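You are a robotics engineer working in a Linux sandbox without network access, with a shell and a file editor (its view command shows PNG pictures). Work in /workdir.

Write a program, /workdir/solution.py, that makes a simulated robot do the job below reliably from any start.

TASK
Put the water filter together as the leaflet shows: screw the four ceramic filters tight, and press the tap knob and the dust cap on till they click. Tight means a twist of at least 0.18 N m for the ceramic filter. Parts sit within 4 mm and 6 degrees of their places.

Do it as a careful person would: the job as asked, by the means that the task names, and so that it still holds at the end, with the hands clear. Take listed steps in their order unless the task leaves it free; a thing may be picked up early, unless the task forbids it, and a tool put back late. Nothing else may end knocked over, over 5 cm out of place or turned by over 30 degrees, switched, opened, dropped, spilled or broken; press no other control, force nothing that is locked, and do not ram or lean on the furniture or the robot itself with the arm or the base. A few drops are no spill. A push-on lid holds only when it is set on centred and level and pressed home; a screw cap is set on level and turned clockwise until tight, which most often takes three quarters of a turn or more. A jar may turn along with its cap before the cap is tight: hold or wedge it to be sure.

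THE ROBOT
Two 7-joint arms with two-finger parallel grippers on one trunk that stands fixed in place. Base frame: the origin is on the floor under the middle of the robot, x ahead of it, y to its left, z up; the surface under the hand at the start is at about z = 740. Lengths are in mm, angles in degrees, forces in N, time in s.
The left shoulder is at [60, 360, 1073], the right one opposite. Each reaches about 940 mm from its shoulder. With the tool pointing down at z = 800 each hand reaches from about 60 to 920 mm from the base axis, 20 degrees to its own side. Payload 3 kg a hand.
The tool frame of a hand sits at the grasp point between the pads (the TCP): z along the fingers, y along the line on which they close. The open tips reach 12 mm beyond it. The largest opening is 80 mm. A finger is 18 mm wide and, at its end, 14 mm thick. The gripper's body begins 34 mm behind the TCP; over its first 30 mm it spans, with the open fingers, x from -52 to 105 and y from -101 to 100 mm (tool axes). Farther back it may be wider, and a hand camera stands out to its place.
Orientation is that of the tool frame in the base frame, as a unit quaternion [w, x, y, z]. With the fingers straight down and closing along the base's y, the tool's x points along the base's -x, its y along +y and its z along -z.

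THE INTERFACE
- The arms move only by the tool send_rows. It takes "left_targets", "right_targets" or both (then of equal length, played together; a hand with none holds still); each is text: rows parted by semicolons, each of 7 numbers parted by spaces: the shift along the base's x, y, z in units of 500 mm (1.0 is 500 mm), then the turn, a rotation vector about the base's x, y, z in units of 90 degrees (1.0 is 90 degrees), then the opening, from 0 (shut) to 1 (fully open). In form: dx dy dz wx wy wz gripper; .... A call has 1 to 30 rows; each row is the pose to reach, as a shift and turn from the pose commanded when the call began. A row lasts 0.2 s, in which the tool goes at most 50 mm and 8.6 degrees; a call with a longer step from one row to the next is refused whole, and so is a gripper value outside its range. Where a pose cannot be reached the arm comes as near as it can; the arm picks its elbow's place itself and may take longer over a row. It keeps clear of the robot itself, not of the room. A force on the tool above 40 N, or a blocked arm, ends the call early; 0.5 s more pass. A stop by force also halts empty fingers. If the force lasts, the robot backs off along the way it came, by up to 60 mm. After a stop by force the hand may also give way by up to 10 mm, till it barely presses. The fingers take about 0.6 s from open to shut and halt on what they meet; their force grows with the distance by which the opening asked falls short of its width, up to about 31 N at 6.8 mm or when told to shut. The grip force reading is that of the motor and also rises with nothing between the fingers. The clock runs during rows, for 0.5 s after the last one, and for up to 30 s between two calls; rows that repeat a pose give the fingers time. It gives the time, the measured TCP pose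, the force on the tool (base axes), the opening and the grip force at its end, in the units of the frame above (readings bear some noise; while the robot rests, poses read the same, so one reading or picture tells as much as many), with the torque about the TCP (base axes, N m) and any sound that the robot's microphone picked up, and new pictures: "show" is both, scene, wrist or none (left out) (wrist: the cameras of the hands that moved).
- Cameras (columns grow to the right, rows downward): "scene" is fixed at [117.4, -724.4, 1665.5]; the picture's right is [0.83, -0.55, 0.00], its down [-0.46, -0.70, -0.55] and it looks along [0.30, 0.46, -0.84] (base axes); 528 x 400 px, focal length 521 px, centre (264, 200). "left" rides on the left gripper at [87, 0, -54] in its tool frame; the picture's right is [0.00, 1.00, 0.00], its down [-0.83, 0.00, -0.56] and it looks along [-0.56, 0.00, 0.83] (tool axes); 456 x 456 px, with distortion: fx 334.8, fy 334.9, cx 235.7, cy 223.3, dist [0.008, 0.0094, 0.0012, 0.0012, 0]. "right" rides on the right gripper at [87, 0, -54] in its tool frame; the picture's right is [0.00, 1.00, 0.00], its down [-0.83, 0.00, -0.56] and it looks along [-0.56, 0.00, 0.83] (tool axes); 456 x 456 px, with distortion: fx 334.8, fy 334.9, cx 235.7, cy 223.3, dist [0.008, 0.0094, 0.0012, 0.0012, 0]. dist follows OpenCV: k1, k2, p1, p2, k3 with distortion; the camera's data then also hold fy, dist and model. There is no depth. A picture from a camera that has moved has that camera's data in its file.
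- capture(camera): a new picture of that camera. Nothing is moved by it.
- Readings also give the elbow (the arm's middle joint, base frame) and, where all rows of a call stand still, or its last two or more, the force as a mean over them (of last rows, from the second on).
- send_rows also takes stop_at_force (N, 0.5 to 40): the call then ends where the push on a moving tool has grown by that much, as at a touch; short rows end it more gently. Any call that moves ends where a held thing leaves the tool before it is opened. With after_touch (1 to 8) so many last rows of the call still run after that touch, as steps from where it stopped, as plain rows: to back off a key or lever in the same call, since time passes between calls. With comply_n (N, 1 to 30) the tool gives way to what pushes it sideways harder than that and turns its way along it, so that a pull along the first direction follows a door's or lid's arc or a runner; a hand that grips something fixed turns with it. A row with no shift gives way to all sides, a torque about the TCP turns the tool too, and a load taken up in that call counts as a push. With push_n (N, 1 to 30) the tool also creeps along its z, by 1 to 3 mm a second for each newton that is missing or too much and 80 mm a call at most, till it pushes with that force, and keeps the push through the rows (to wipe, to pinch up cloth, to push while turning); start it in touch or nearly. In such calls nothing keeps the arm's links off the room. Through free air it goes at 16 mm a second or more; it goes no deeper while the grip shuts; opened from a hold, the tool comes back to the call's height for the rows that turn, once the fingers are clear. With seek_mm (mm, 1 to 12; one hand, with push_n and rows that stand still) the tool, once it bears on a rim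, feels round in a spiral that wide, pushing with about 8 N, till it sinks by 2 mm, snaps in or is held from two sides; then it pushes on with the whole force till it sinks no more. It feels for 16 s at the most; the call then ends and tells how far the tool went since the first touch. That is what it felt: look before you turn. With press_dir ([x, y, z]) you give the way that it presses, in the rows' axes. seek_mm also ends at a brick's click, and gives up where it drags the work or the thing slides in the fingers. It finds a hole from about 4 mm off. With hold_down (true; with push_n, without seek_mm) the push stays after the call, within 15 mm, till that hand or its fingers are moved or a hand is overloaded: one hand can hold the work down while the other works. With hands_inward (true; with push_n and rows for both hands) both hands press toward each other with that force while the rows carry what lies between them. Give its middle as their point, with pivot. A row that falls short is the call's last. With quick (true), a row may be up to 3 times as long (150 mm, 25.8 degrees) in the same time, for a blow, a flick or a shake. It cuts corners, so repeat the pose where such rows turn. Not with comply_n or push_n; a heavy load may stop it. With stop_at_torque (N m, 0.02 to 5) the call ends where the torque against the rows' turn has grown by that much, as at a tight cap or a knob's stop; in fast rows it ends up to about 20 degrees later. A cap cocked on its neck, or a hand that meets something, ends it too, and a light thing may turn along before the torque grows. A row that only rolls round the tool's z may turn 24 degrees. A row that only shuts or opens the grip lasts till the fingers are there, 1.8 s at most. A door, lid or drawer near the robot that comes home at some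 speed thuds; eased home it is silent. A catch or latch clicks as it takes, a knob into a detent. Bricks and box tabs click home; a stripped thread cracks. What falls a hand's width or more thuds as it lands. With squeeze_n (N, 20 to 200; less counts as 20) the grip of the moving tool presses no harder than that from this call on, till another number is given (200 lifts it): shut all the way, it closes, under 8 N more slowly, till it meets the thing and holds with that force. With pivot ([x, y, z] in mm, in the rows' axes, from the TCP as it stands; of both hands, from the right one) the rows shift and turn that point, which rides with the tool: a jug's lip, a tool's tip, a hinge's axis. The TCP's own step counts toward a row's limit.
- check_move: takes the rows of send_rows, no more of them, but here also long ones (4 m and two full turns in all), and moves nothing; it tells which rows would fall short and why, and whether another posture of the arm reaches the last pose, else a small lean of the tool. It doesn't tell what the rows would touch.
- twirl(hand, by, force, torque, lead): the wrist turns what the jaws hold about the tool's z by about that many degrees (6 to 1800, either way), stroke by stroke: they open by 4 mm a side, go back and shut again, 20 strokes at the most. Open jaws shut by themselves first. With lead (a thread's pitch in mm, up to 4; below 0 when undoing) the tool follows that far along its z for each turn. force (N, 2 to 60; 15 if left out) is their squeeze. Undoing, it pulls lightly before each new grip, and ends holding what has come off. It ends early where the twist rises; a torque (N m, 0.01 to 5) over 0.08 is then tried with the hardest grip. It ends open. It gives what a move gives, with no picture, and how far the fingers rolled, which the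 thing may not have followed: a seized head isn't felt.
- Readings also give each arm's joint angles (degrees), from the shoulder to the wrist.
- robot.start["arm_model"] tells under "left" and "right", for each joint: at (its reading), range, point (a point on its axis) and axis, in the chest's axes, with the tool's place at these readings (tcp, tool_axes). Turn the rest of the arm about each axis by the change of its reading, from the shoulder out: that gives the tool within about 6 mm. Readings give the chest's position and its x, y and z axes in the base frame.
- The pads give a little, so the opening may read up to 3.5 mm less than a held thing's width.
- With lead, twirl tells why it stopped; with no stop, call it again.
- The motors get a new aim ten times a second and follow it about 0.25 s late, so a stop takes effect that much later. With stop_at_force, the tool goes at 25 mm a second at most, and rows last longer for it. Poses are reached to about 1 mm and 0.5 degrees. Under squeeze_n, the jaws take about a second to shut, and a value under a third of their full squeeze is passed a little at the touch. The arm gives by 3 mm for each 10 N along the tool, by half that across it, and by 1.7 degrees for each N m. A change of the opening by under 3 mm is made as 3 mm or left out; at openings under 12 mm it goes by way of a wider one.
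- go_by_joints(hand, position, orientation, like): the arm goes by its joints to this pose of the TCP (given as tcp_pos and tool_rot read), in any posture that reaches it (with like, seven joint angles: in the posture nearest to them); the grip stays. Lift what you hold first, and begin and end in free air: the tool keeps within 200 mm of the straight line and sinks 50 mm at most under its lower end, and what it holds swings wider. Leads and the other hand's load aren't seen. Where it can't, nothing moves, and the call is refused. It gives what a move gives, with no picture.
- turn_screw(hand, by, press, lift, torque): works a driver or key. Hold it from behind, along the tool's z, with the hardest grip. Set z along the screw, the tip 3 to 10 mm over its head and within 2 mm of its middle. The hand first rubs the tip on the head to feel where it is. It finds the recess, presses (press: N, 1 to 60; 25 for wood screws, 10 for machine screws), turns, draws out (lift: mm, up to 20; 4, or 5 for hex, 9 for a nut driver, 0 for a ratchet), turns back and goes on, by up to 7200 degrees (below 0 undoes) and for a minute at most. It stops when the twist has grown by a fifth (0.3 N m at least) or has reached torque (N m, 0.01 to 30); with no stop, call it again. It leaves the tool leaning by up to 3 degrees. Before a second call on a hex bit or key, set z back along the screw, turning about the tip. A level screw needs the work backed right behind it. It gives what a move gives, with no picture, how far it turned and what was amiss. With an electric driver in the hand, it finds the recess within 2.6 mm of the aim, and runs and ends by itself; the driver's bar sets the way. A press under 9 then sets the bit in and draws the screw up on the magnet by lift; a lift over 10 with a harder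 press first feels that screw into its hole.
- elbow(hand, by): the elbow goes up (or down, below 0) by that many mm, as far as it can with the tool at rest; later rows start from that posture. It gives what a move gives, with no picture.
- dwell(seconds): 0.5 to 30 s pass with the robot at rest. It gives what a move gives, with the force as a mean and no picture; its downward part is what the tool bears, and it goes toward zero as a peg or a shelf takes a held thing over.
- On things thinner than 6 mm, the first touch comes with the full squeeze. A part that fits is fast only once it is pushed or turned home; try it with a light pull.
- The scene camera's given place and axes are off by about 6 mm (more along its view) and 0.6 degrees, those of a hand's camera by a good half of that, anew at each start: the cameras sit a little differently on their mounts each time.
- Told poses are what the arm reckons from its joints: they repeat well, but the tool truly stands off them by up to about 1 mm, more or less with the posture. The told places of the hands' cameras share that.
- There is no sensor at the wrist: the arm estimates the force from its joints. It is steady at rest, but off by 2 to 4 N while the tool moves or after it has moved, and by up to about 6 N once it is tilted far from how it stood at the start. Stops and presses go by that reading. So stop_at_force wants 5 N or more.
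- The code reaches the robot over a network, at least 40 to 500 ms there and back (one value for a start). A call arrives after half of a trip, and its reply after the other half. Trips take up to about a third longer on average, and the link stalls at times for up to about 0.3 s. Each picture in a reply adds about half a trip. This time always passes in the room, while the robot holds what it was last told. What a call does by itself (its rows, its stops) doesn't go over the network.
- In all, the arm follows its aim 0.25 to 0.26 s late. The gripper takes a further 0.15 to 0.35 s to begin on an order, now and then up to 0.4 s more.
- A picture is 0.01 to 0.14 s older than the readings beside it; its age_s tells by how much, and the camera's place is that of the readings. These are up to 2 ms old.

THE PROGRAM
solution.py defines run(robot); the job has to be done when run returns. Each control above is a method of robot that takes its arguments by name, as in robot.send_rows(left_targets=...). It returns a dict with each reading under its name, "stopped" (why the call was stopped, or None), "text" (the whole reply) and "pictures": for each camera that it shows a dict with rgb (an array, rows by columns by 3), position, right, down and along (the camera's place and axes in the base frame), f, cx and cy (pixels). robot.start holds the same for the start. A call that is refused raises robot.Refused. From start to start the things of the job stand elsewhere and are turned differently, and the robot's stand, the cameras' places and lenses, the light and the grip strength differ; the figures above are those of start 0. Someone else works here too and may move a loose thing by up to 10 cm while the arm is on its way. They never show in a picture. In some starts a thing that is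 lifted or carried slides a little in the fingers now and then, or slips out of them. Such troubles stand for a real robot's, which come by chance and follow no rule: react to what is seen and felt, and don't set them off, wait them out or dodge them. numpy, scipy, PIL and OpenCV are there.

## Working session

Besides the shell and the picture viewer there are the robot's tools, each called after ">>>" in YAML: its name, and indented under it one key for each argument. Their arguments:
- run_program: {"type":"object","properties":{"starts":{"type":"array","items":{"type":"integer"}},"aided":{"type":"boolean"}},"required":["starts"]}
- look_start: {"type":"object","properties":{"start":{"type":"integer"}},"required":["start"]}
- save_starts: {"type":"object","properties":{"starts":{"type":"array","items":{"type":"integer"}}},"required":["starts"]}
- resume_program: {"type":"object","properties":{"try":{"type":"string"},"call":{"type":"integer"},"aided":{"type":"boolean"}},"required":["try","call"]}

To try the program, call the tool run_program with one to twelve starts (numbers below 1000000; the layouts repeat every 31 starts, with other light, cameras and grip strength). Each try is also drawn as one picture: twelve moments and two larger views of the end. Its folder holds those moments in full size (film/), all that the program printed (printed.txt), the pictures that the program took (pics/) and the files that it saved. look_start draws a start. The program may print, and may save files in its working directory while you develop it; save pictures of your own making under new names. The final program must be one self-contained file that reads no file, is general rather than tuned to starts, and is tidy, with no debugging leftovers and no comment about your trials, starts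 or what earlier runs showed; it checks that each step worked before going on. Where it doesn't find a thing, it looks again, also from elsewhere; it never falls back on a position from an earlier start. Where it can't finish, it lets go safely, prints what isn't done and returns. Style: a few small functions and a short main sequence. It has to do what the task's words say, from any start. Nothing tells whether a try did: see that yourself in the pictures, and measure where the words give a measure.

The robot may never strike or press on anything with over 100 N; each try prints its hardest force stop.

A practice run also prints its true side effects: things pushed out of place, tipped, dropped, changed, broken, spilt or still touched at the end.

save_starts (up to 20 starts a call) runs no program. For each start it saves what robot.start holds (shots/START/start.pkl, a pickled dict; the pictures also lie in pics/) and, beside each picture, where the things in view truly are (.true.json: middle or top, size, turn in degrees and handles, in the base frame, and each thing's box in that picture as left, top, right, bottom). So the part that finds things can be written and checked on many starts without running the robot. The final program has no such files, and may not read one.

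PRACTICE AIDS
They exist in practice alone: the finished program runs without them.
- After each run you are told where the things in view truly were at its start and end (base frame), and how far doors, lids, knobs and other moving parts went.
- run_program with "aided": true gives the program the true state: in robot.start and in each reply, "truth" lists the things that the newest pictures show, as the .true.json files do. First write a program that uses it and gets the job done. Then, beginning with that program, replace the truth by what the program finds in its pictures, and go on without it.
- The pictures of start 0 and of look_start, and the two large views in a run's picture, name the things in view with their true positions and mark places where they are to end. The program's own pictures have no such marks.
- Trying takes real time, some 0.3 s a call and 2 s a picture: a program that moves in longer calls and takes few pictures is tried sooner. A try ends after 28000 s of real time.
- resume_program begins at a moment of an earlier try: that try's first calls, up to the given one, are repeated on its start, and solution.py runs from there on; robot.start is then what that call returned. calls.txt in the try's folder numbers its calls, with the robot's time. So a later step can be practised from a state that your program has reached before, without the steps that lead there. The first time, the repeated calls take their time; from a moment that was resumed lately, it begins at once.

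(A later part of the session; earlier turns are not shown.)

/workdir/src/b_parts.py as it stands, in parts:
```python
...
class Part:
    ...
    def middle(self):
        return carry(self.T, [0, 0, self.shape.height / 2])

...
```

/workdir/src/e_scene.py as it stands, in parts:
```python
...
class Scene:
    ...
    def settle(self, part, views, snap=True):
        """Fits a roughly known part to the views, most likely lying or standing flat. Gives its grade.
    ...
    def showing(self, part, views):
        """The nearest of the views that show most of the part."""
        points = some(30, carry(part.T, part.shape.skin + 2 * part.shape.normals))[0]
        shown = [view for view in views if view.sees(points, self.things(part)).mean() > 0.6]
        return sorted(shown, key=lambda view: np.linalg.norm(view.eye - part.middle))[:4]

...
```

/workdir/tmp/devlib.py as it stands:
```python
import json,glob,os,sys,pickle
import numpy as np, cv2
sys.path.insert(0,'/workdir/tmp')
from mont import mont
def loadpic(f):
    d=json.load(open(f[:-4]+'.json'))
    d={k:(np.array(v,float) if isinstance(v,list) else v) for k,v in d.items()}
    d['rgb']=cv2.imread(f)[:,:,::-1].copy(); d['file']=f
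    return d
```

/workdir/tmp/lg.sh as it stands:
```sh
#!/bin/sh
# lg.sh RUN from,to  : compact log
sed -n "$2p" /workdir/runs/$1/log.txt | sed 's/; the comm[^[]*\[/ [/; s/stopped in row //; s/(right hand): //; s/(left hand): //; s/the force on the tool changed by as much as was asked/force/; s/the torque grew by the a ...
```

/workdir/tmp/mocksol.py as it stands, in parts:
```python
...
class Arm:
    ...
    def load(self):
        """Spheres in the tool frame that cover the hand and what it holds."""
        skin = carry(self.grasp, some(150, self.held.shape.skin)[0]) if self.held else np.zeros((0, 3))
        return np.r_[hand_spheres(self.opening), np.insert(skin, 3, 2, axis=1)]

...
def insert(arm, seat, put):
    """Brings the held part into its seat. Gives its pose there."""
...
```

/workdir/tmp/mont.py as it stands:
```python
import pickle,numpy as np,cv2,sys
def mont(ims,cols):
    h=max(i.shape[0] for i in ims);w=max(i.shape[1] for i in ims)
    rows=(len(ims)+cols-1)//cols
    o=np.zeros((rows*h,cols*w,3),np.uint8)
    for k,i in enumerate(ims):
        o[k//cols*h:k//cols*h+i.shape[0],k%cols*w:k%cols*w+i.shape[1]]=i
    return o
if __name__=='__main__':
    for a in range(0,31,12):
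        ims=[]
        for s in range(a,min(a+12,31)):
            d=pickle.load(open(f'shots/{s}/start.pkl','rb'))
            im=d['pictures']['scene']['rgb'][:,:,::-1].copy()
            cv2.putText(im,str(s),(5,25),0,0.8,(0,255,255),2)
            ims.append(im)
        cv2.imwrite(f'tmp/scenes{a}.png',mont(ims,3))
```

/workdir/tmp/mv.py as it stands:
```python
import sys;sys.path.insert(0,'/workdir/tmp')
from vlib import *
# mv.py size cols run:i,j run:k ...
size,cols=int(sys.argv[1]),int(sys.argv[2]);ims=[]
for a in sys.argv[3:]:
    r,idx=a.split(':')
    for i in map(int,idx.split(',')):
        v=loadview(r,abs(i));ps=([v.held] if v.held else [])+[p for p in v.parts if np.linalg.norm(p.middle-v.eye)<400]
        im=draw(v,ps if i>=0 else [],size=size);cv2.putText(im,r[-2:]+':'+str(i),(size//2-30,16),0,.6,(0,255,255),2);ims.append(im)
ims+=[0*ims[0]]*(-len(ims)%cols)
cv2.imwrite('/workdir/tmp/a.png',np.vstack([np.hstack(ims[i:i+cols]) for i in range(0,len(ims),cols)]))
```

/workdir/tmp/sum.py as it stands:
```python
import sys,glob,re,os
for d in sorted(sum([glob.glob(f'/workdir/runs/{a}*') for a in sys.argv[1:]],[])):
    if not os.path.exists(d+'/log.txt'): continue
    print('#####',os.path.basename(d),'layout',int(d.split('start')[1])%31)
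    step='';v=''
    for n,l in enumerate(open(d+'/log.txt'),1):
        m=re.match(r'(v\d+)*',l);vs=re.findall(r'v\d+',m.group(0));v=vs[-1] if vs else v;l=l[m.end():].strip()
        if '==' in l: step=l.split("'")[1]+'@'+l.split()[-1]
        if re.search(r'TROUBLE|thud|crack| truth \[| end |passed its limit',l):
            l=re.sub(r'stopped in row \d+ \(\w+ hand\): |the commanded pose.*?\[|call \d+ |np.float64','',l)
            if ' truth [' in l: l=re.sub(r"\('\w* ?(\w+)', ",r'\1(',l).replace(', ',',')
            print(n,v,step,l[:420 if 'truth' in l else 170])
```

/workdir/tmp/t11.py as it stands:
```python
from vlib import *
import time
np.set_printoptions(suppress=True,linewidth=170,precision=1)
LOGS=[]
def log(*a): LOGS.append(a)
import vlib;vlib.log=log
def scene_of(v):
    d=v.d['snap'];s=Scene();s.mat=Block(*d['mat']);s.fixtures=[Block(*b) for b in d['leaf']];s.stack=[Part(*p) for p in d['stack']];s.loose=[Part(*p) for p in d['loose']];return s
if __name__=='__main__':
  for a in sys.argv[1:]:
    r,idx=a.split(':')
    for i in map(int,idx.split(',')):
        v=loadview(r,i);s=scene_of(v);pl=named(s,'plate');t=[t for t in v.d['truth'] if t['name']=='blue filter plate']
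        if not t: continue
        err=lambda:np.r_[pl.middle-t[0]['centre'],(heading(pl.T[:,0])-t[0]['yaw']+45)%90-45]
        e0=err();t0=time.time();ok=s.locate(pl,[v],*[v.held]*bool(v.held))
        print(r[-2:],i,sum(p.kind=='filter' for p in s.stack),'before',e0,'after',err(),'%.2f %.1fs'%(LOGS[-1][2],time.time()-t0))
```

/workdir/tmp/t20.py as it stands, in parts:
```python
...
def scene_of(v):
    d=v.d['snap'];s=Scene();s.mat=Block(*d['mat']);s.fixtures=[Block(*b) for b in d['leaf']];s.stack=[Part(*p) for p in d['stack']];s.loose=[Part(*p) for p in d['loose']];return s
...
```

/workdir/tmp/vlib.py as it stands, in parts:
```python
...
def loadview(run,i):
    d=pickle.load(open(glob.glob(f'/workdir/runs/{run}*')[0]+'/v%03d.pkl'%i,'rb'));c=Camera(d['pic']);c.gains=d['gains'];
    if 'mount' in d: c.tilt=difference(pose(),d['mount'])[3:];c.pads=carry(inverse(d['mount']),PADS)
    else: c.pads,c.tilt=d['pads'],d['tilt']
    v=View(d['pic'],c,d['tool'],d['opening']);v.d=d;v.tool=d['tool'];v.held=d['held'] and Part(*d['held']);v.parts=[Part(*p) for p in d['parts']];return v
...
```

```bash
cd /workdir; python tmp/sum.py 029 | cut -c1-330
```

```text
##### 029_start101 layout 8
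13 v24 knob@52 116 TROUBLE the knob is not in the hand as it should be
187 v99 filter@397 220 TROUBLE the filter is not where it was
203 v109 filter@420 267   send_rows {} | the force on the tool passed its limit at 40 N (the readings are  [] [-0.8, 0.6, 0.3] [519.6 229.5 824.8]
317 v149 clear@704 324 truth [tank(482,5,819,173,0),e(511,-15,839,-90,0),e(448,-9,839,-152,0),plate(481,-12,902,-97,0),tank(480,-13,942,-179,0),(' tap knob',492,85,831,31,0),filter(454,21,941,-147,0),filter(514,15,941,-137,0),filter(447,-38,941,127,0)]
322 v152 lid@732 327 TROUBLE the lid is not where it was
360 v174 plug@808 352 TROUBLE the fingers did not get hold of the plug
368 v180 plug@829 360 TROUBLE the fingers did not get hold of the plug
400 v198 cap@877 375 truth [tank(482,5,819,173,0),e(511,-15,839,-90,0),e(448,-9,839,-152,0),plate(481,-12,902,-97,0),tank(480,-13,942,-179,0),lid(479,-12,997,-156,0),cup(478,-13,1010,156,0),plug(479,-12,1018,-150,0),(' tap knob',492,85,831,31,0),filter(454,21,941,-147,0),filter(514,15,941,-137,0),filter(447,-38,941,127,0)]
401 v198 cap@877 376 end 907
##### 029_start105 layout 12
10 v22 knob@52 106 TROUBLE the knob is not where it was
314 v145 clear@668 256 truth [tank(526,16,819,-178,0),e(559,0,839,-152,0),e(494,-2,839,-136,0),plate(528,-1,902,-88,0),tank(527,-2,942,-127,0),(' tap knob',523,97,831,159,0),filter(497,28,941,-131,0),filter(499,-32,941,-117,0),filter(559,-30,941,3,0)]
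375 v173 cap@773 282   send_rows {'stop_at_force': 26} | the force on the tool passed its limit at 40 N (the readings ar ['heard: snap'] [-0.6, 1.2, 2.7] [ 526.9   -3.2 1037.6]
376 v175 cap@773 282 truth [tank(526,16,819,-178,0),e(559,0,839,-152,0),e(494,-2,839,-136,0),plate(528,-1,902,-88,0),tank(527,-2,942,-127,0),lid(527,-3,997,-118,0),cup(526,-2,1010,154,0),plug(526,-1,1018,-87,0),(' tap knob',523,97,831,159,0),filter(497,28,941,-131,0),filter(499,-32,941,-117,0),filter(559,-30,941,3,0)]
377 v175 cap@773 283 end 804
##### 029_start111 layout 18
310 v134 clear@643 247 truth [tank(456,1,819,-106,0),e(482,27,839,-59,0),e(463,-36,839,148,0),plate(472,-4,902,74,0),tank(473,-5,942,176,0),(' tap knob',378,23,831,160,0),filter(452,33,941,-127,0),filter(435,-25,941,-159,0),filter(493,-41,941,-2,0)]
371 v164 cap@751 268 truth [tank(456,1,819,-106,0),e(482,27,839,-59,0),e(463,-36,839,148,0),plate(472,-4,902,74,0),tank(473,-5,942,176,0),lid(473,-5,997,90,0),cup(472,-4,1010,81,0),plug(471,-3,1018,-50,0),(' tap knob',378,23,831,160,0),filter(452,33,941,-127,0),filter(435,-25,941,-159,0),filter(493,-41,941,-2,0)]
372 v164 cap@751 269 end 781
##### 029_start114 layout 21
40 v35 beige@100 118 TROUBLE the beige does not sit as it should
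132 v82 washer@283 184   send_rows {'stop_at_force': 10} | the force on the tool passed its limit at 40 N (the readings are [] [0.1, 2.1, -0.9] [ 278.7 -456.7  763.5]
192 v104 filter@393 206 TROUBLE the filter slipped
297 v139 filter@638 287 TROUBLE the filter is not where it was
312 v149 filter@681 305   send_rows {} | the force on the tool passed its limit at 40 N (the readings are  [] [0.7, 0.6, 1.0] [519.4 130.5 825.1]
354 v167 clear@789 329 truth [tank(475,-106,819,-92,0),e(494,-75,839,-173,0),e(492,-138,839,147,0),plate(493,-107,902,-91,0),tank(494,-108,942,112,0),(' tap knob',395,-103,831,163,0),filter(523,-138,941,59,0),filter(464,-76,941,-51,0),filter(463,-136,941,20,0)]
416 v197 cap@901 347 truth [tank(475,-106,819,-92,0),e(494,-75,839,-173,0),e(493,-138,839,147,0),plate(493,-107,902,-91,0),tank(495,-107,942,112,0),lid(496,-108,997,163,0),cup(496,-108,1010,170,0),plug(496,-109,1018,-95,0),(' tap knob',395,-103,831,163,0),filter(523,-137,941,59,0),filter(464,-76,941,-51,0),filter(463,-136,941,20
417 v197 cap@901 348 end 930
##### 029_start93 layout 0
50 v39 beige@119 120 TROUBLE the beige does not sit as it should
324 v152 clear@705 271 truth [tank(489,-1,819,180,0),e(520,-18,839,-13,0),e(456,-19,839,32,0),plate(489,-17,902,90,0),tank(488,-17,942,-82,0),(' tap knob',489,79,831,134,0),filter(519,-47,941,127,0),filter(459,13,941,-105,0),filter(459,-47,941,174,0),filter(519,13,941,32,0)]
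335 v157 lid@732 277 TROUBLE the lid slipped
388 v186 cap@846 309   send_rows {'stop_at_force': 10} | the force on the tool passed its limit at 40 N (the readings are [] [0.8, 0.1, -1.4] [ 372.6 -489.5  752.8]
398 v191 cap@846 312 truth [tank(489,-1,819,180,0),e(520,-18,839,-13,0),e(457,-19,839,32,0),plate(489,-17,902,90,0),tank(488,-17,942,-82,0),lid(489,-17,997,39,0),cup(488,-16,1010,-158,0),plug(487,-17,1018,109,0),(' tap knob',489,79,831,134,0),filter(519,-47,941,127,0),filter(459,13,941,-105,0),filter(459,-47,941,174,0)]
399 v191 cap@846 312 end 877
```

View /workdir/runs/029_start93/film.png

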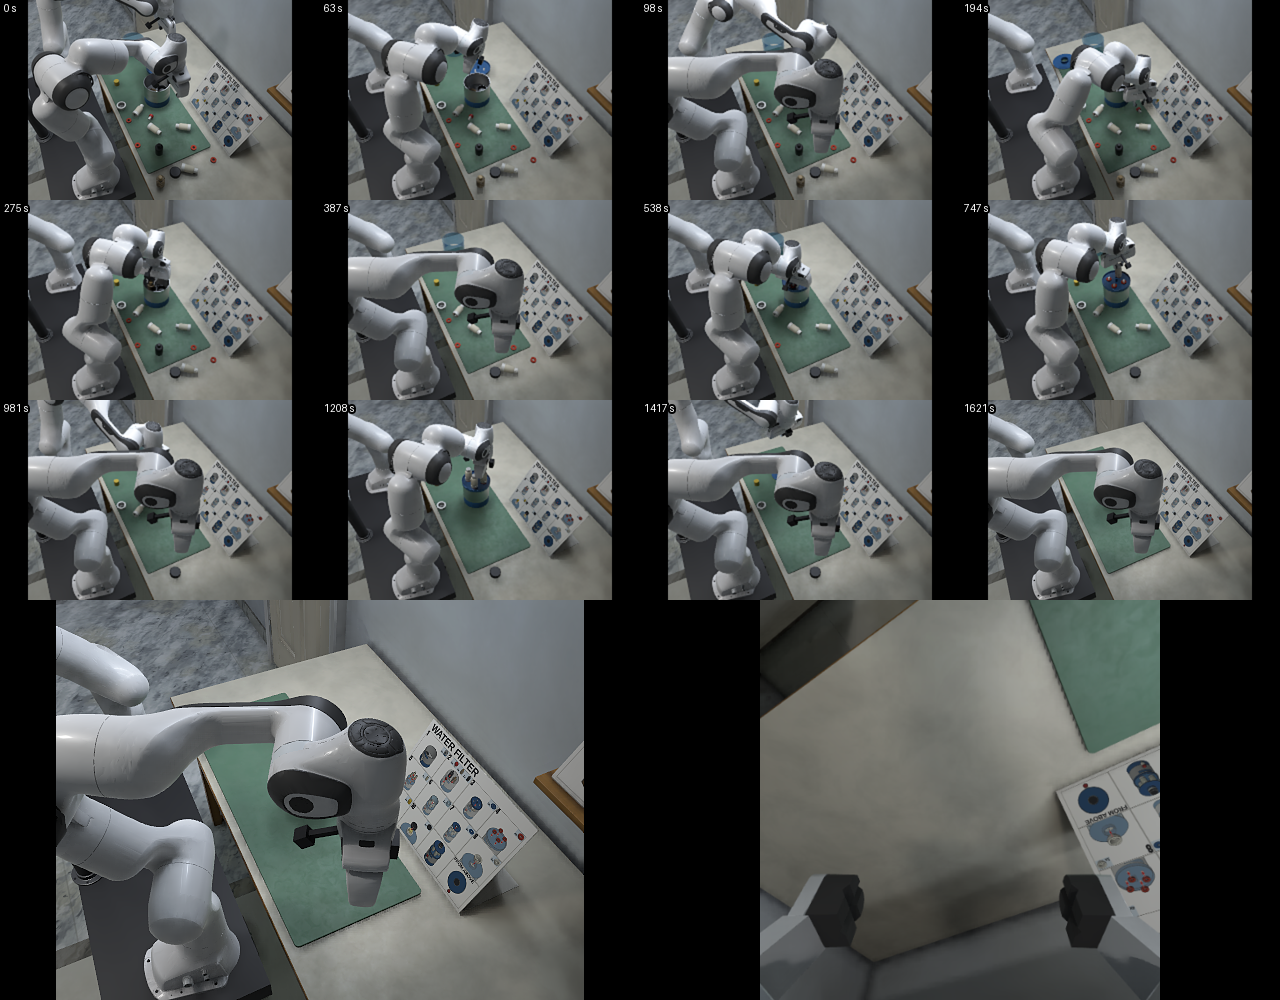

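```bash
cd /workdir; echo 101; tmp/lg.sh 029_start101 6,16; echo; tmp/lg.sh 029_start101 184,206; echo;  tmp/lg.sh 029_start101 319,324; echo; tmp/lg.sh 029_start101 354,378; echo 114; tmp/lg.sh 029_start114 26,52; echo; tmp/lg.sh 029_start114 128,136;echo; tmp/lg.sh 029_start114 186,194; echo; tmp/lg.sh 029_start114 293,315
```

```text
101
 111 == ('knob', 'tank', (98, 0, 64)) wall 283 call 52
 113 plan knob [267. -95. 762.] 4.43 2.97 left 72.0 [  52.   22.   23.  126.  -39.   49. -184.]
v20v21 114 base tank 0.5 [0.6 0.8 0.5 0.  0.  0.1]
v22 116 look knob 0.74 0.74 [-1.   1.  -0.4 -0.   0.  -1.1]
v23 116 look knob 0.7 0.62 [-0.1 -0.   0.1  0.  -0.   0. ]
 116 gripped 24.7 25.6 [0.6 0.  1.3]
v24 116 grasp knob 0.0 [ 0. -0.  0.  0.  0.  0.] opening 24.7
 116 TROUBLE the knob is not in the hand as it should be
v25 118 grasp knob 0.09 [-0.4  0.1 -1.1 -0.  -0.   0. ] opening 24.7
 118   call 81 {'force': 8} | 13 force [] [-0.7, 0.0, 2.2] [306.  120.  764.2]
 118 down [ 0.6 -0.5  1.  -0.1 -0.  -0.1]

 209 == ('filter', 'plate', (-30, 30, 19)) wall 900 call 397
 218 plan filter [ 305. -375.  768.] 10.02 7.63 right 64.0 [  -7.   -4.    6.  160.   -4.   49. -185.]
v99 220 look filter 0.1 0.1 [-0.1 -1.5  0.3 -0.1  0.6  1.3]
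 220 TROUBLE the filter is not where it was
v100v101v102v103 225 base plate 0.62 [1.9 0.3 0.1 0.  0.  0.3]
 245 == ('filter', 'plate', (-30, 30, 19)) wall 957 call 420
 257 plan filter [ 383. -317.  768.] 10.51 4.37 left 72.0 [ 68.  48.   2.  80. -25.  52.  94.]
v104 259 look filter 0.76 0.76 [ 1.   0.3 -0.2 -0.   0.   0.4]
v105 259 look filter 0.74 0.71 [ 0.   0.1 -0.2  0.  -0.  -0. ]
 259 gripped 35.7 37.4 [0.2 0.  0.3]
v106 259 grasp filter 0.53 [-0.1  0.2 -0.3 -0.1 -0.1 -0.3] opening 35.7
 259      truth-est [-0.6  0.4  0.2] tilt 90 90
 260 put 6.41 False [520. 230. 749.] [ 22.  56.  -2.  77.  -9. 119.  -9.]
v107 261 grasp filter 0.64 [-0.3  0.   0.1 -0.   0.  -0.1] opening 35.7
 261      truth-est [-0.6  0.5 -0.1] tilt 0 0
 261 down [-0.6 -0.6 -0.3 -0.1  0.1 -0.3]
 266 plan filter [520. 230. 789.] 2.23 1.37 left 0.0 [ 21.   3.  -5. 141.   0.  36. -30.]
v108 267 look filter 0.7 0.7 [-0.7 -0.6 -0.  -0.   0.   0. ]
v109 267 look filter 0.7 0.67 [ 0.1 -0.  -0.1 -0.   0.   0. ]
 267   call 448 {} | 1 the force on the tool passed its limit at 40 N (the readings are  [] [-0.8, 0.6, 0.3] [519.6 229.5 824.8]
 267 gripped 25.1 25.6 [-0.5 -0.   1. ]
v110 267 grasp filter 0.75 [ 0.3 -0.4 -0.3  0.2  0.2  0. ] opening 25.1
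 267      truth-est [-1.1 -0.2  0.2] tilt 0 1

 325 plan lid [346. 335. 763.] 6.54 6.29 left 12.0 [ 20.  -9. -16. 165.  -4.  36.   4.]
v150v151 326 base clear 0.64 [-0.1 -0.8  0.3  0.   0.  -0. ]
v152 327 look lid 0.03 0.03 [ 0.5 -3.1 -0.1  0.  -0.  -0. ]
 327 TROUBLE the lid is not where it was
v153v154v155v156 333 == ('lid', 'clear', (0, 0, 91)) wall 1656 call 753
 336 plan lid [344. 309. 762.] 3.69 3.07 right 0.0 [ 49.  48.  24.  81. -22.  55. -87.]

 350 == ('plug', 'cup', (0, 0, 4)) wall 1729 call 808
 351 plan plug [338. 521. 758.] 5.17 4.11 left 24.0 [-11.   5. -18. 147.  -0.  52.  -4.]
v173 352 look plug 0.74 0.8 [ 1.7 -0.7 -0.7 -1.3 -0.4 -0. ]
v174 352 look plug 0.76 0.73 [-0.3  0.7  0.8  1.3  0.4 -0. ]
 352   call 816 {} | 3 the held thing left the tool [] [-0.2, -0.4, 0.5] [343.2 523.4 776.3]
 352   call 817 {} | 3 the held thing left the tool [] [-0.2, -0.4, 0.6] [343.1 523.5 776.5]
 352 TROUBLE the fingers did not get hold of the plug
v175v176v177v178 355 base lid 0.83 [ 0.1 -0.1 -0.1  0.   0.  -0. ]
 356 == ('plug', 'cup', (0, 0, 4)) wall 1753 call 829
 359 plan plug [339. 522. 758.] 5.75 4.41 left 24.0 [ -3.   6. -26. 146.   2.  53.  -3.]
v179 360 look plug 0.74 0.8 [ 0.4 -0.9 -0.7 -1.6 -0.3  0.1]
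v180 360 look plug 0.69 0.66 [-0.4  0.9  0.2  1.6  0.4  0. ]
 360   call 837 {} | 3 the held thing left the tool [] [-0.7, -1.2, -0.2] [341.1 524.7 775.1]
 360   call 838 {} | 3 the held thing left the tool [] [-1.0, -0.5, 1.0] [341.2 524.9 775.4]
 360 TROUBLE the fingers did not get hold of the plug
v181v182v183v184 362 base lid 0.82 [-0.4  0.  -0.1  0.   0.  -0. ]
 363 == ('plug', 'cup', (0, 0, 4)) wall 1780 call 852
 365 plan plug [337. 522. 758.] 5.63 4.27 left 24.0 [ -8.   5. -22. 147.   2.  53.  -2.]
v185 366 look plug 0.72 0.72 [-0.3 -0.4 -0.2 -0.   0.   0. ]
v186 366 look plug 0.7 0.67 [ 0.   0.2  0.3  0.  -0.   0. ]
 366   call 859 {} | 2 the held thing left the tool [] [-0.8, 0.0, 0.8] [340.8 524.2 778.5]
 366 gripped 22.4 33 [ 0.2 -0.   0.3]
v187 366 grasp plug 0.47 [-2.5 -0.4  2.2  1.   0.1 -0. ] opening 22.4
 366      truth-est [-1.4  0.2 -0.1] tilt 0 0
 366 put 1.06 True [ 480.  -12. 1001.] [38. 18.  7. 90. -6. 96. -6.]
114
v29 112 look beige 0.68 0.68 [-2.7  1.  -0.7  1.5  2.5 -0. ]
v30 113 look beige 0.65 0.61 [ 0.8 -0.4  0.9 -0.8 -1.2  0. ]
 113 gripped 17.3 18 [ 0. -0.  0.]
v31 113 grasp beige 0.6 [ 0.3  0.   0.4 -0.1  0.1  0. ] opening 17.3
 113      truth-est [-0.8  1.3  0.4] tilt 0 2
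 113 put 1.56 True [ 492. -136.  798.] [  15.    8.    8.  119.   10.   74. -157.]
v32 115 grasp beige 0.58 [ 0.  -0.2  0.   0.1 -0.  -0. ] opening 17.3
 115      truth-est [-1.   1.  -0.6] tilt 2 0
 116 base tank 0.65 [-0.5 -0.7 -0.5 -0.   0.   0.2]
v33 116 grasp beige 0.55 [ 0.   0.2 -0.1  0.   0.  -0. ] opening 17.3
 116      truth-est [-0.6  1.3 -0.2] tilt 2 0
 117 base tank 0.62 [ 0.1  0.   0.  -0.   0.   0.3]
 117 down [ 0.3  0.2  1.6  0.   0.3 -0. ] 5.1
v34v35 118 inspect beige 0.61 [-4.4  1.2 -0.5  0.9  4.1 -0. ]
 118 TROUBLE the beige does not sit as it should
v36v37v38v39 124 base tank 0.72 [ 0.5 -0.1  0.6  0.  -0.  -1.1]
 128 == ('beige', 'tank', (0, 32, 50)) wall 396 call 143
 130 plan beige [ 493. -137.  838.] 3.87 0.76 right 0.0 [ 29.  -2.  -2. 138.  -0.  44. -38.]
v40 131 look beige 0.58 0.58 [ 0.5  0.7 -0.1 -0.  -0.  -0. ]
v41 131 look beige 0.59 0.57 [-0.2 -0.2  0.1  0.   0.   0. ]
 131 gripped 17.3 18 [ 0.6  0.  -0.3]
v42v43 132 inspect beige 0.62 [ 1.   0.5  0.  -0.  -0.   0. ]
 132 == ('black', 'tank', (0, -32, 50)) wall 414 call 155
 134 plan black [305. -17. 789.] 1.38 1.01 right 0.0 [ 35.  -6.  20. 152.   4.  34. -43.]
v44 134 look black 0.69 0.69 [-1.5  0.7 -0.2  0.   0.  -0. ]
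v45 135 look black 0.66 0.64 [ 0.1 -0.  -0.2  0.   0.  -0. ]
 135 gripped 17.3 18 [ 0.5  0.  -0.6]

 179 == ('washer', 'plate', (30, -30, 11)) wall 634 call 283
 182 plan washer [ 275. -455.  753.] 11.06 10.3 right 24.0 [  9.  -5. -35. 162.  -3.  46.   5.]
v81 183 look washer 0.82 0.82 [-0.9  0.1  0.2 -0.  -0.   0. ]
v82 184 look washer 0.77 0.72 [-0.   0.1 -0.8 -0.  -0.   0. ]
 184   call 291 {'force': 10} | 8 the force on the tool passed its limit at 40 N (the readings are [] [0.1, 2.1, -0.9] [ 278.7 -456.7  763.5]
 184 gripped 28.2 29.8 [-0.   0.   1.2]
v83 184 grasp washer 0.72 [ 0.1 -0.1  0.  -0.  -0.  -0. ] opening 28.2
 184      truth-est [-0.5  0.4  1.5] tilt 1 0
 184 put 0.66 True [ 520. -135.  894.] [ 17.  13.   5. 116.  13.  72.  28.]

 204 down [-0.4 -0.2 -1.2 -0.3  0.1  0.2]
 205 plan filter [ 440. -330.  789.] 3.05 2.34 right 0.0 [  8. -12.  -4. 159.  -2.  33.   6.]
v103 206 look filter 0.69 0.69 [-0.1  0.1 -0.6 -0.  -0.   0. ]
v104 206 look filter 0.73 0.71 [ 0.3 -0.  -0.6 -0.  -0.   0. ]
 206 gripped 25.1 25.6 [ 0.  -0.  -0.2]
 206   REFUSED [6.0, -4.0, -1.0, 160.0, 1.0, 23.0, 4.0] -> 0 0 the filter slipped
 206 TROUBLE the filter slipped
v105v106v107v108 210 base plate 0.66 [ 1.8 -2.2 -0.2  0.  -0.  -0.2]
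 224 == ('filter', 'plate', (-30, 30, 19)) wall 949 call 438

 281      truth-est [-1.7  1.1  1.6] tilt 90 90
 281 down [-0.   0.  -1.6  0.5  0.1 -0.2]
 286 plan filter [ 480. -290.  768.] 16.6 10.85 right 72.0 [ -52.   37.   65.  127.  -41.   68. -200.]
v139 287 look filter 0.13 0.13 [ 3.  -0.8  0.  -0.   0.   2.1]
 287 TROUBLE the filter is not where it was
v140v141v142v143 293 == ('filter', 'plate', (30, -30, 19)) wall 1490 call 681
 298 plan filter [ 487. -294.  768.] 12.93 10.27 right 64.0 [ -40.   38.   58.  120.  -41.   76. -199.]
v144 300 look filter 0.8 0.8 [ 0.   0.3 -0.5 -0.   0.   0.1]
v145 300 look filter 0.68 0.56 [-0.5 -0.5 -0.6 -0.   0.   0. ]
 300 gripped 35.8 37.4 [-0.8 -0.   0.2]
v146 301 grasp filter 0.47 [ 0.  -0.1  0.2  0.  -0.   0. ] opening 35.8
 301      truth-est [-0.3  2.5  0.8] tilt 90 90
 301 put 2.85 False [520. 130. 749.] [ 57.  46.   5.  94. -75.  73. -42.]
v147 303 grasp filter 0.54 [ 2.  -0.   1.4 -0.   1.1 -0. ] opening 35.8
 303      truth-est [-1.4  1.2  0.5] tilt 2 1
 303 down [ 0.6 -0.1 -0.6 -0.2 -0.   0. ]
 303 plan filter [520. 130. 789.] 1.95 0.93 left 0.0 [ 33.   8.  -7. 134.   2.  38.  -5.]
v148 305 look filter 0.73 0.73 [-1.1  0.5 -0.1 -0.   0.  -0. ]
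v149 305 look filter 0.75 0.74 [ 0.   0.   0.2 -0.  -0.  -0. ]
 305   call 715 {} | 1 the force on the tool passed its limit at 40 N (the readings are  [] [0.7, 0.6, 1.0] [519.4 130.5 825.1]
 305 gripped 25.0 25.6 [ 0.5  0.  -0.2]
v150 305 grasp filter 0.62 [ 0.5 -0.7  1.1  0.2  0.2 -0. ] opening 25.0
 305      truth-est [-0.1  0.8  0.7] tilt 1 0
```

```bash
cd /workdir; echo 93; tmp/lg.sh 029_start93 36,62; echo; tmp/lg.sh 029_start93 327,345; echo;  tmp/lg.sh 029_start93 384,397; echo 105; tmp/lg.sh 029_start105 6,20; python tmp/mv.py 400 4 029_start93:38,39,191 029_start114:34,35 029_start101:24,174,198
```

```text
93
v33 116 look beige 0.61 0.61 [-0.2  0.5 -0.   0.  -0.  -0. ]
v34 116 look beige 0.67 0.69 [ 0.1  0.1  0.2 -0.  -0.   0. ]
 116 gripped 17.5 18 [-0.1 -0.   0.2]
v35 116 grasp beige 0.76 [-0.1 -0.2 -0.5 -0.  -0.2 -0. ] opening 17.5
 116      truth-est [ 1.6  0.4 -0.5] tilt 0 0
 116 put 1.69 True [460. -21. 798.] [ 31.  17.  11. 107.  -5.  81.  -2.]
v36 118 grasp beige 0.76 [-0.9  0.1  1.9 -0.1 -0.1 -0. ] opening 17.5
 118      truth-est [1.1 0.7 1.7] tilt 0 0
 118 base tank 0.77 [-3.6  0.1 -0.4  0.   0.   0.9]
v37 119 grasp beige 0.58 [-0.3  0.1 -0.  -0.  -0.2 -0. ] opening 17.5
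 119      truth-est [1.2 0.8 2.4] tilt 1 0
 120 base tank 0.67 [ 0.2  0.1 -0.6 -0.   0.   0.1]
 120 down [ 0.3  0.1 -0.5  0.1  0.   0. ] -0.5
v38v39 120 inspect beige 0.64 [ 2.2  3.5  0.3  4.5 -2.9  0. ]
 120 TROUBLE the beige does not sit as it should
v40v41v42v43 127 base tank 0.73 [ 1.8  0.3  1.7 -0.   0.  -0. ]
 130 == ('beige', 'tank', (0, 32, 50)) wall 407 call 159
 133 plan beige [458. -21. 839.] 3.98 0.87 left 0.0 [ 23.   9.  21. 125.  -4.  47.  13.]
v44 134 look beige 0.56 0.56 [ 0.3  0.1  0.3 -0.   0.  -0. ]
v45 134 look beige 0.54 0.61 [-0.4  0.7 -0.8 -0.   0.  -0. ]
 134 gripped 17.5 18 [-0.2 -0.  -0.5]
v46v47 135 inspect beige 0.54 [ 0.1 -0.5  0.1  0.  -0.  -0. ]
 135 == ('black', 'tank', (0, -32, 50)) wall 424 call 171
 137 plan black [ 345. -359.  789.] 6.99 5.08 right 24.0 [  4.  -8.  -2. 152.  -3.  59.  -3.]
v48 139 look black 0.69 0.75 [-0.  -4.3  0.2 -4.6  0.1 -0. ]
v49 139 look black 0.68 0.71 [ 0.1  4.1 -0.1  4.6 -0.1 -0. ]
 139 gripped 17.3 18 [0.4 0.  0.2]

v153v154 274 base clear 0.49 [-0.3  0.1 -0.7  0.  -0.  -0. ]
v155 275 look lid 0.82 0.82 [ 0.7  0.5 -0.  -0.   0.   0. ]
v156 276 look lid 0.68 0.59 [ 0.   0.   0.2 -0.  -0.  -0. ]
 276 gripped 53.5 54 [-0.   0.   0.2]
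v157 276 grasp lid 0.39 [-0.5  0.  -0.   0.1  0.4  0.1] opening 53.5
 276      truth-est [-0.8  0.4 -0.4] tilt 0 0
 276 put 0.84 True [489. -17. 984.] [ 40.   9.   9. 110. -25.  71. -62.]
 277   REFUSED go_by_joints [23.0, -6.0, 6.0, 123.0, -18.0, 76.0, -42.0] -> [40.0, 8.0, 9.0, 107.0, -24.0, 75.0, -63.0] [486.0, -20.0, 1085.0] the lid
 277 TROUBLE the lid slipped
v158v159v160v161 282 == ('lid', 'clear', (0, 0, 91)) wall 1583 call 762
 284 plan lid [502. 207. 763.] 1.95 1.39 left 0.0 [ 19.   9.   1. 144.  -0.  28.  35.]
v162v163 285 base clear 0.67 [-0.2  0.4  0.7  0.  -0.  -0. ]
v164 286 look lid 0.68 0.74 [ 0.4  0.6 -0.4 -0.2  0.1 -0. ]
v165 286 look lid 0.43 0.44 [-0.5 -0.2  0.8  0.1 -0.1 -0. ]
 286 gripped 53.5 54 [-0.2  0.   0.5]
v166 287 grasp lid 0.54 [ 0.2  0.   0.4  0.   0.3 -0. ] opening 53.5
 287      truth-est [-0.4  0.7  0.4] tilt 0 0
 287 put 0.48 True [489. -17. 984.] [ 30.   5.  11. 115.  -1.  60.  13.]
v167 289 grasp lid 0.53 [-0.   0.   0.5  0.1 -0.2 -0. ] opening 53.3

 305 == ('cap', 'cup', (0, 0, 27)) wall 1681 call 846
 307 plan cap [ 370. -490.  750.] 4.32 3.7 right 12.0 [  5.   2. -29. 156.   6.  34.   8.]
v185 309 look cap 0.76 0.82 [ 0.2  0.7 -2.1 -0.3  0.2 -0. ]
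v186 309 look cap 0.69 0.72 [ 0.2  0.3  0.1  0.9  0.2 -0. ]
 309   call 854 {'force': 10} | 8 the force on the tool passed its limit at 40 N (the readings are [] [0.8, 0.1, -1.4] [ 372.6 -489.5  752.8]
 309 gripped 53.3 54 [ 0.  -0.   0.6]
v187 309 grasp cap 0.86 [ 0.  -0.2 -0.4  0.  -0.  -0. ] opening 53.3
 309 put 0.65 True [ 489.  -17. 1024.] [ 32.   8.   7. 105.  -1.  80.   2.]
v188 311 grasp cap 0.89 [-0.1 -0.   0.1 -0.   0.  -0. ] opening 53.3
 311 base cup 0.7 [-2.  -0.7 -1.   0.  -0.   0. ]
v189 311 grasp cap 0.84 [-0. -0.  0. -0. -0. -0.] opening 53.3
 311 base cup 0.76 [-0.   0.1 -0.1  0.   0.  -0. ]
 311 down [ 0.7  0.5  0.5 -0.1 -0.3  0.2] 3.4
 312   call 867 {'force': 26} |  ['heard: snap'] [-4.7, -4.3, 26.0] [ 489.9  -14.9 1034.2]
105
 100 == ('knob', 'tank', (98, 0, 64)) wall 276 call 52
 102 plan knob [ 249. -271.  763.] 17.5 9.72 right 56.0 [ 28.  -4. -25. 163.  20.  52.  37.]
v20v21 104 base tank 0.72 [-0.4  1.2 -0.   0.  -0.  -0. ]
v22 106 look knob 0.1 0.1 [ 0.8 -0.3 -0.3  1.2  1.1 -0.4]
 106 TROUBLE the knob is not where it was
v23v24v25v26 110 base tank 0.68 [-0.4 -1.3  0.  -0.   0.  -0.1]
 115 == ('knob', 'tank', (98, 0, 64)) wall 328 call 84
 117 plan knob [ 324. -252.  761.] 6.12 3.89 left 72.0 [  49.   38.   20.  100.  -18.   43. -155.]
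v27v28 120 base tank 0.64 [ 0.8 -0.2  0.2  0.   0.   0.1]
v29 121 look knob 0.68 0.74 [ 0.3 -0.4 -0.5  0.4  0.4  0. ]
v30 121 look knob 0.62 0.58 [-0.   0.   0.   0.1 -0.1 -0. ]
 121 gripped 24.7 25.6 [0.1 0.  0. ]
v31 122 grasp knob 0.55 [-0.   0.  -0.3 -0.   0.  -0. ] opening 24.7
 122      truth-est [ 0.9  0.  -0.1] tilt 71 70
 122 put 2.39 True [520.  96. 812.] [  8.  24.   4. 128.  82.  72.  29.]
```

View /workdir/tmp/a.png

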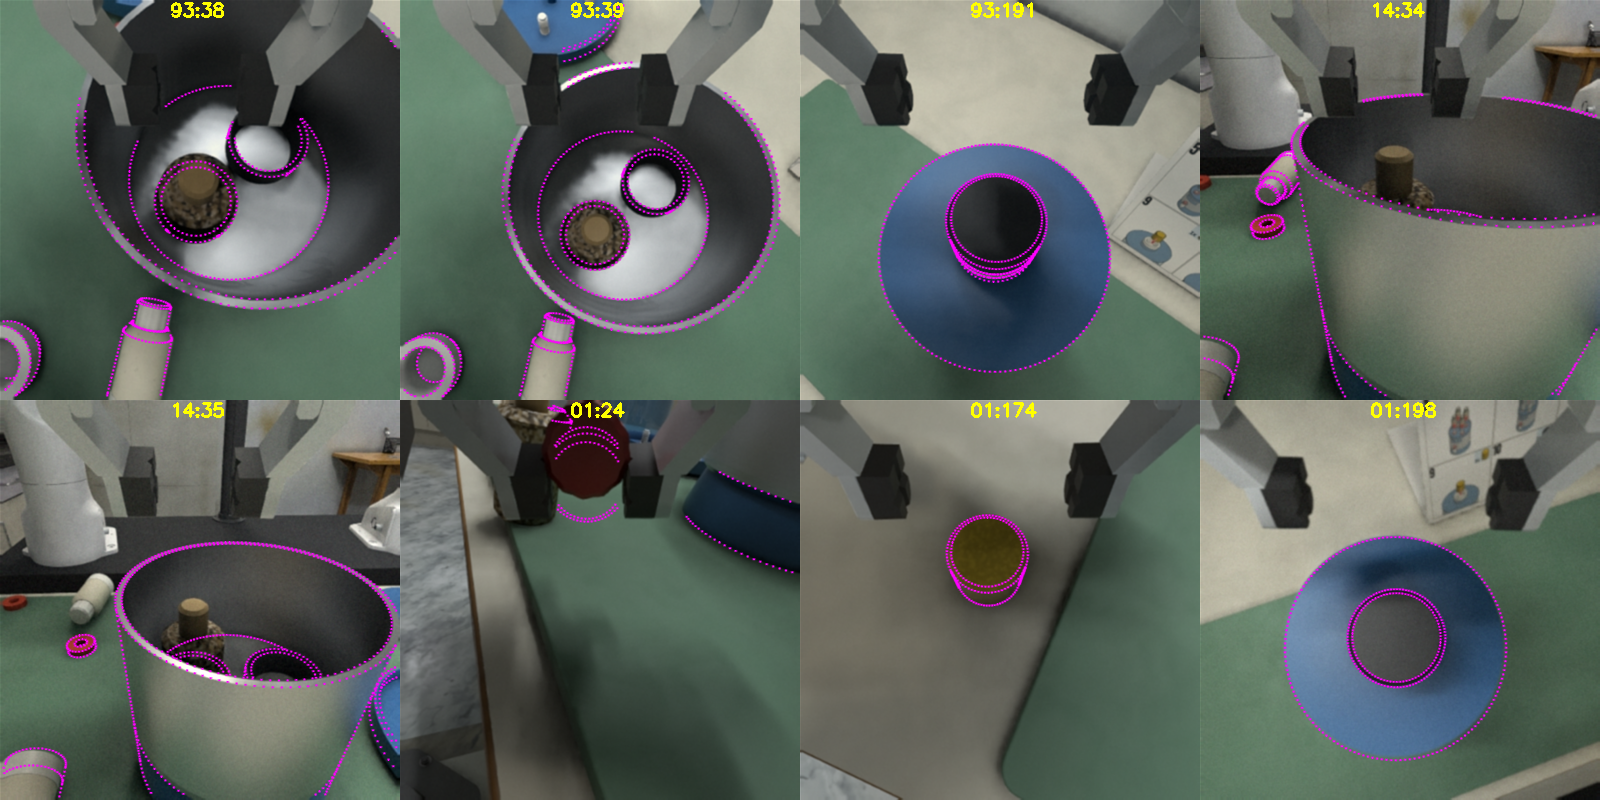

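```bash
cd /workdir; export OMP_NUM_THREADS=1 OPENBLAS_NUM_THREADS=1; python - <<'E'
import pickle,numpy as np,glob,sys
sys.path.insert(0,'tmp')
from vlib import *
last=None;lt=None
for f in sorted(glob.glob('runs/029_start101/v*.pkl')):
    d=pickle.load(open(f,'rb'))
    s=sorted((k,*Part(k,T).middle.round().astype(int).tolist()[:2]) for k,T in d['snap']['loose'] if k in('filter','lid'))
    t=[(x['name'][-6:],*np.round(x['centre']).astype(int).tolist()[:2]) for x in d['truth'] if x['name'][-6:] in('filter','er lid') and x['centre'][2]<800]
    if s!=last: print(f[-8:],s)
    if t!=lt and t: print(f[-8:],'      truth',t)
    last=s;lt=t or lt
    if f[-8:]>'v105': break
E
```

```text
v000.pkl []
v000.pkl       truth [('er lid', 342, 310), ('filter', 381, -317), ('filter', 417, -443), ('filter', 426, -234)]
v020.pkl [('filter', 305, -375), ('filter', 382, -316), ('filter', 417, -443), ('filter', 427, -234), ('lid', 343, 309)]
v024.pkl       truth [('er lid', 342, 310), ('filter', 382, -317), ('filter', 418, -443), ('filter', 427, -234)]
v030.pkl [('filter', 305, -375), ('filter', 381, -318), ('filter', 417, -445), ('filter', 426, -235), ('lid', 343, 309)]
v089.pkl [('filter', 305, -375), ('filter', 381, -318), ('filter', 417, -443), ('filter', 426, -235), ('lid', 343, 309)]
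v090.pkl [('filter', 305, -375), ('filter', 381, -318), ('filter', 426, -235), ('lid', 343, 309)]
v090.pkl       truth [('er lid', 342, 310), ('filter', 382, -317), ('filter', 427, -234)]
v092.pkl [('filter', 305, -375), ('filter', 381, -318), ('filter', 426, -235), ('filter', 540, -310), ('lid', 343, 309)]
v092.pkl       truth [('er lid', 342, 310), ('filter', 382, -317), ('filter', 541, -311), ('filter', 427, -234)]
v094.pkl [('filter', 305, -375), ('filter', 381, -318), ('filter', 426, -235), ('lid', 343, 309)]
v094.pkl       truth [('er lid', 342, 310), ('filter', 382, -317), ('filter', 427, -234)]
v097.pkl       truth [('er lid', 343, 310), ('filter', 382, -317), ('filter', 427, -234)]
v100.pkl [('filter', 305, -376), ('filter', 381, -318), ('filter', 426, -235), ('lid', 343, 309)]
v104.pkl [('filter', 332, -393), ('filter', 383, -317), ('filter', 428, -232), ('lid', 346, 335)]
v105.pkl [('filter', 332, -393), ('filter', 384, -317), ('filter', 428, -232), ('lid', 346, 335)]
```

```bash
cd /workdir; export OMP_NUM_THREADS=1 OPENBLAS_NUM_THREADS=1; cd tmp; python - <<'E'
from t25 import *
V=[loadview('029_start101',i) for i in range(100,104)];s=scene_of(V[0])
for p in s.loose:
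    near=s.showing(p,V);b=p.middle
    if near: print(p.kind,b.round(),[(V.index(v),round(np.linalg.norm(v.eye-b))) for v in near],round(s.settle(p,near),2),(p.middle-b).round(1))
E
python mv.py 400 4 029_start101:99,100,101,103
```

```text
lid [343. 309. 762.] [(2, 945)] 0.3 [3.2 1.2 3.7]
filter [ 305. -376.  768.] [(0, 308), (1, 310), (2, 322)] 0.05 [ 3.4 -1.3 -0.3]
filter [ 381. -318.  768.] [(0, 322), (1, 327), (2, 358)] 0.69 [1.4 1.  0. ]
filter [ 426. -235.  768.] [(0, 349), (2, 431), (3, 552)] 0.55 [1.6 2.3 0.8]
cap [ 322. -448.  752.] [(2, 281), (1, 332), (0, 348)] 0.65 [ 0.6 -0.6  4.7]
cup [377. 187. 763.] [(3, 575), (2, 826)] 0.6 [ 0.8 -0.4  1.1]
plug [338. 520. 758.] [(2, 1153)] 0.27 [2.8 0.2 2.1]
```

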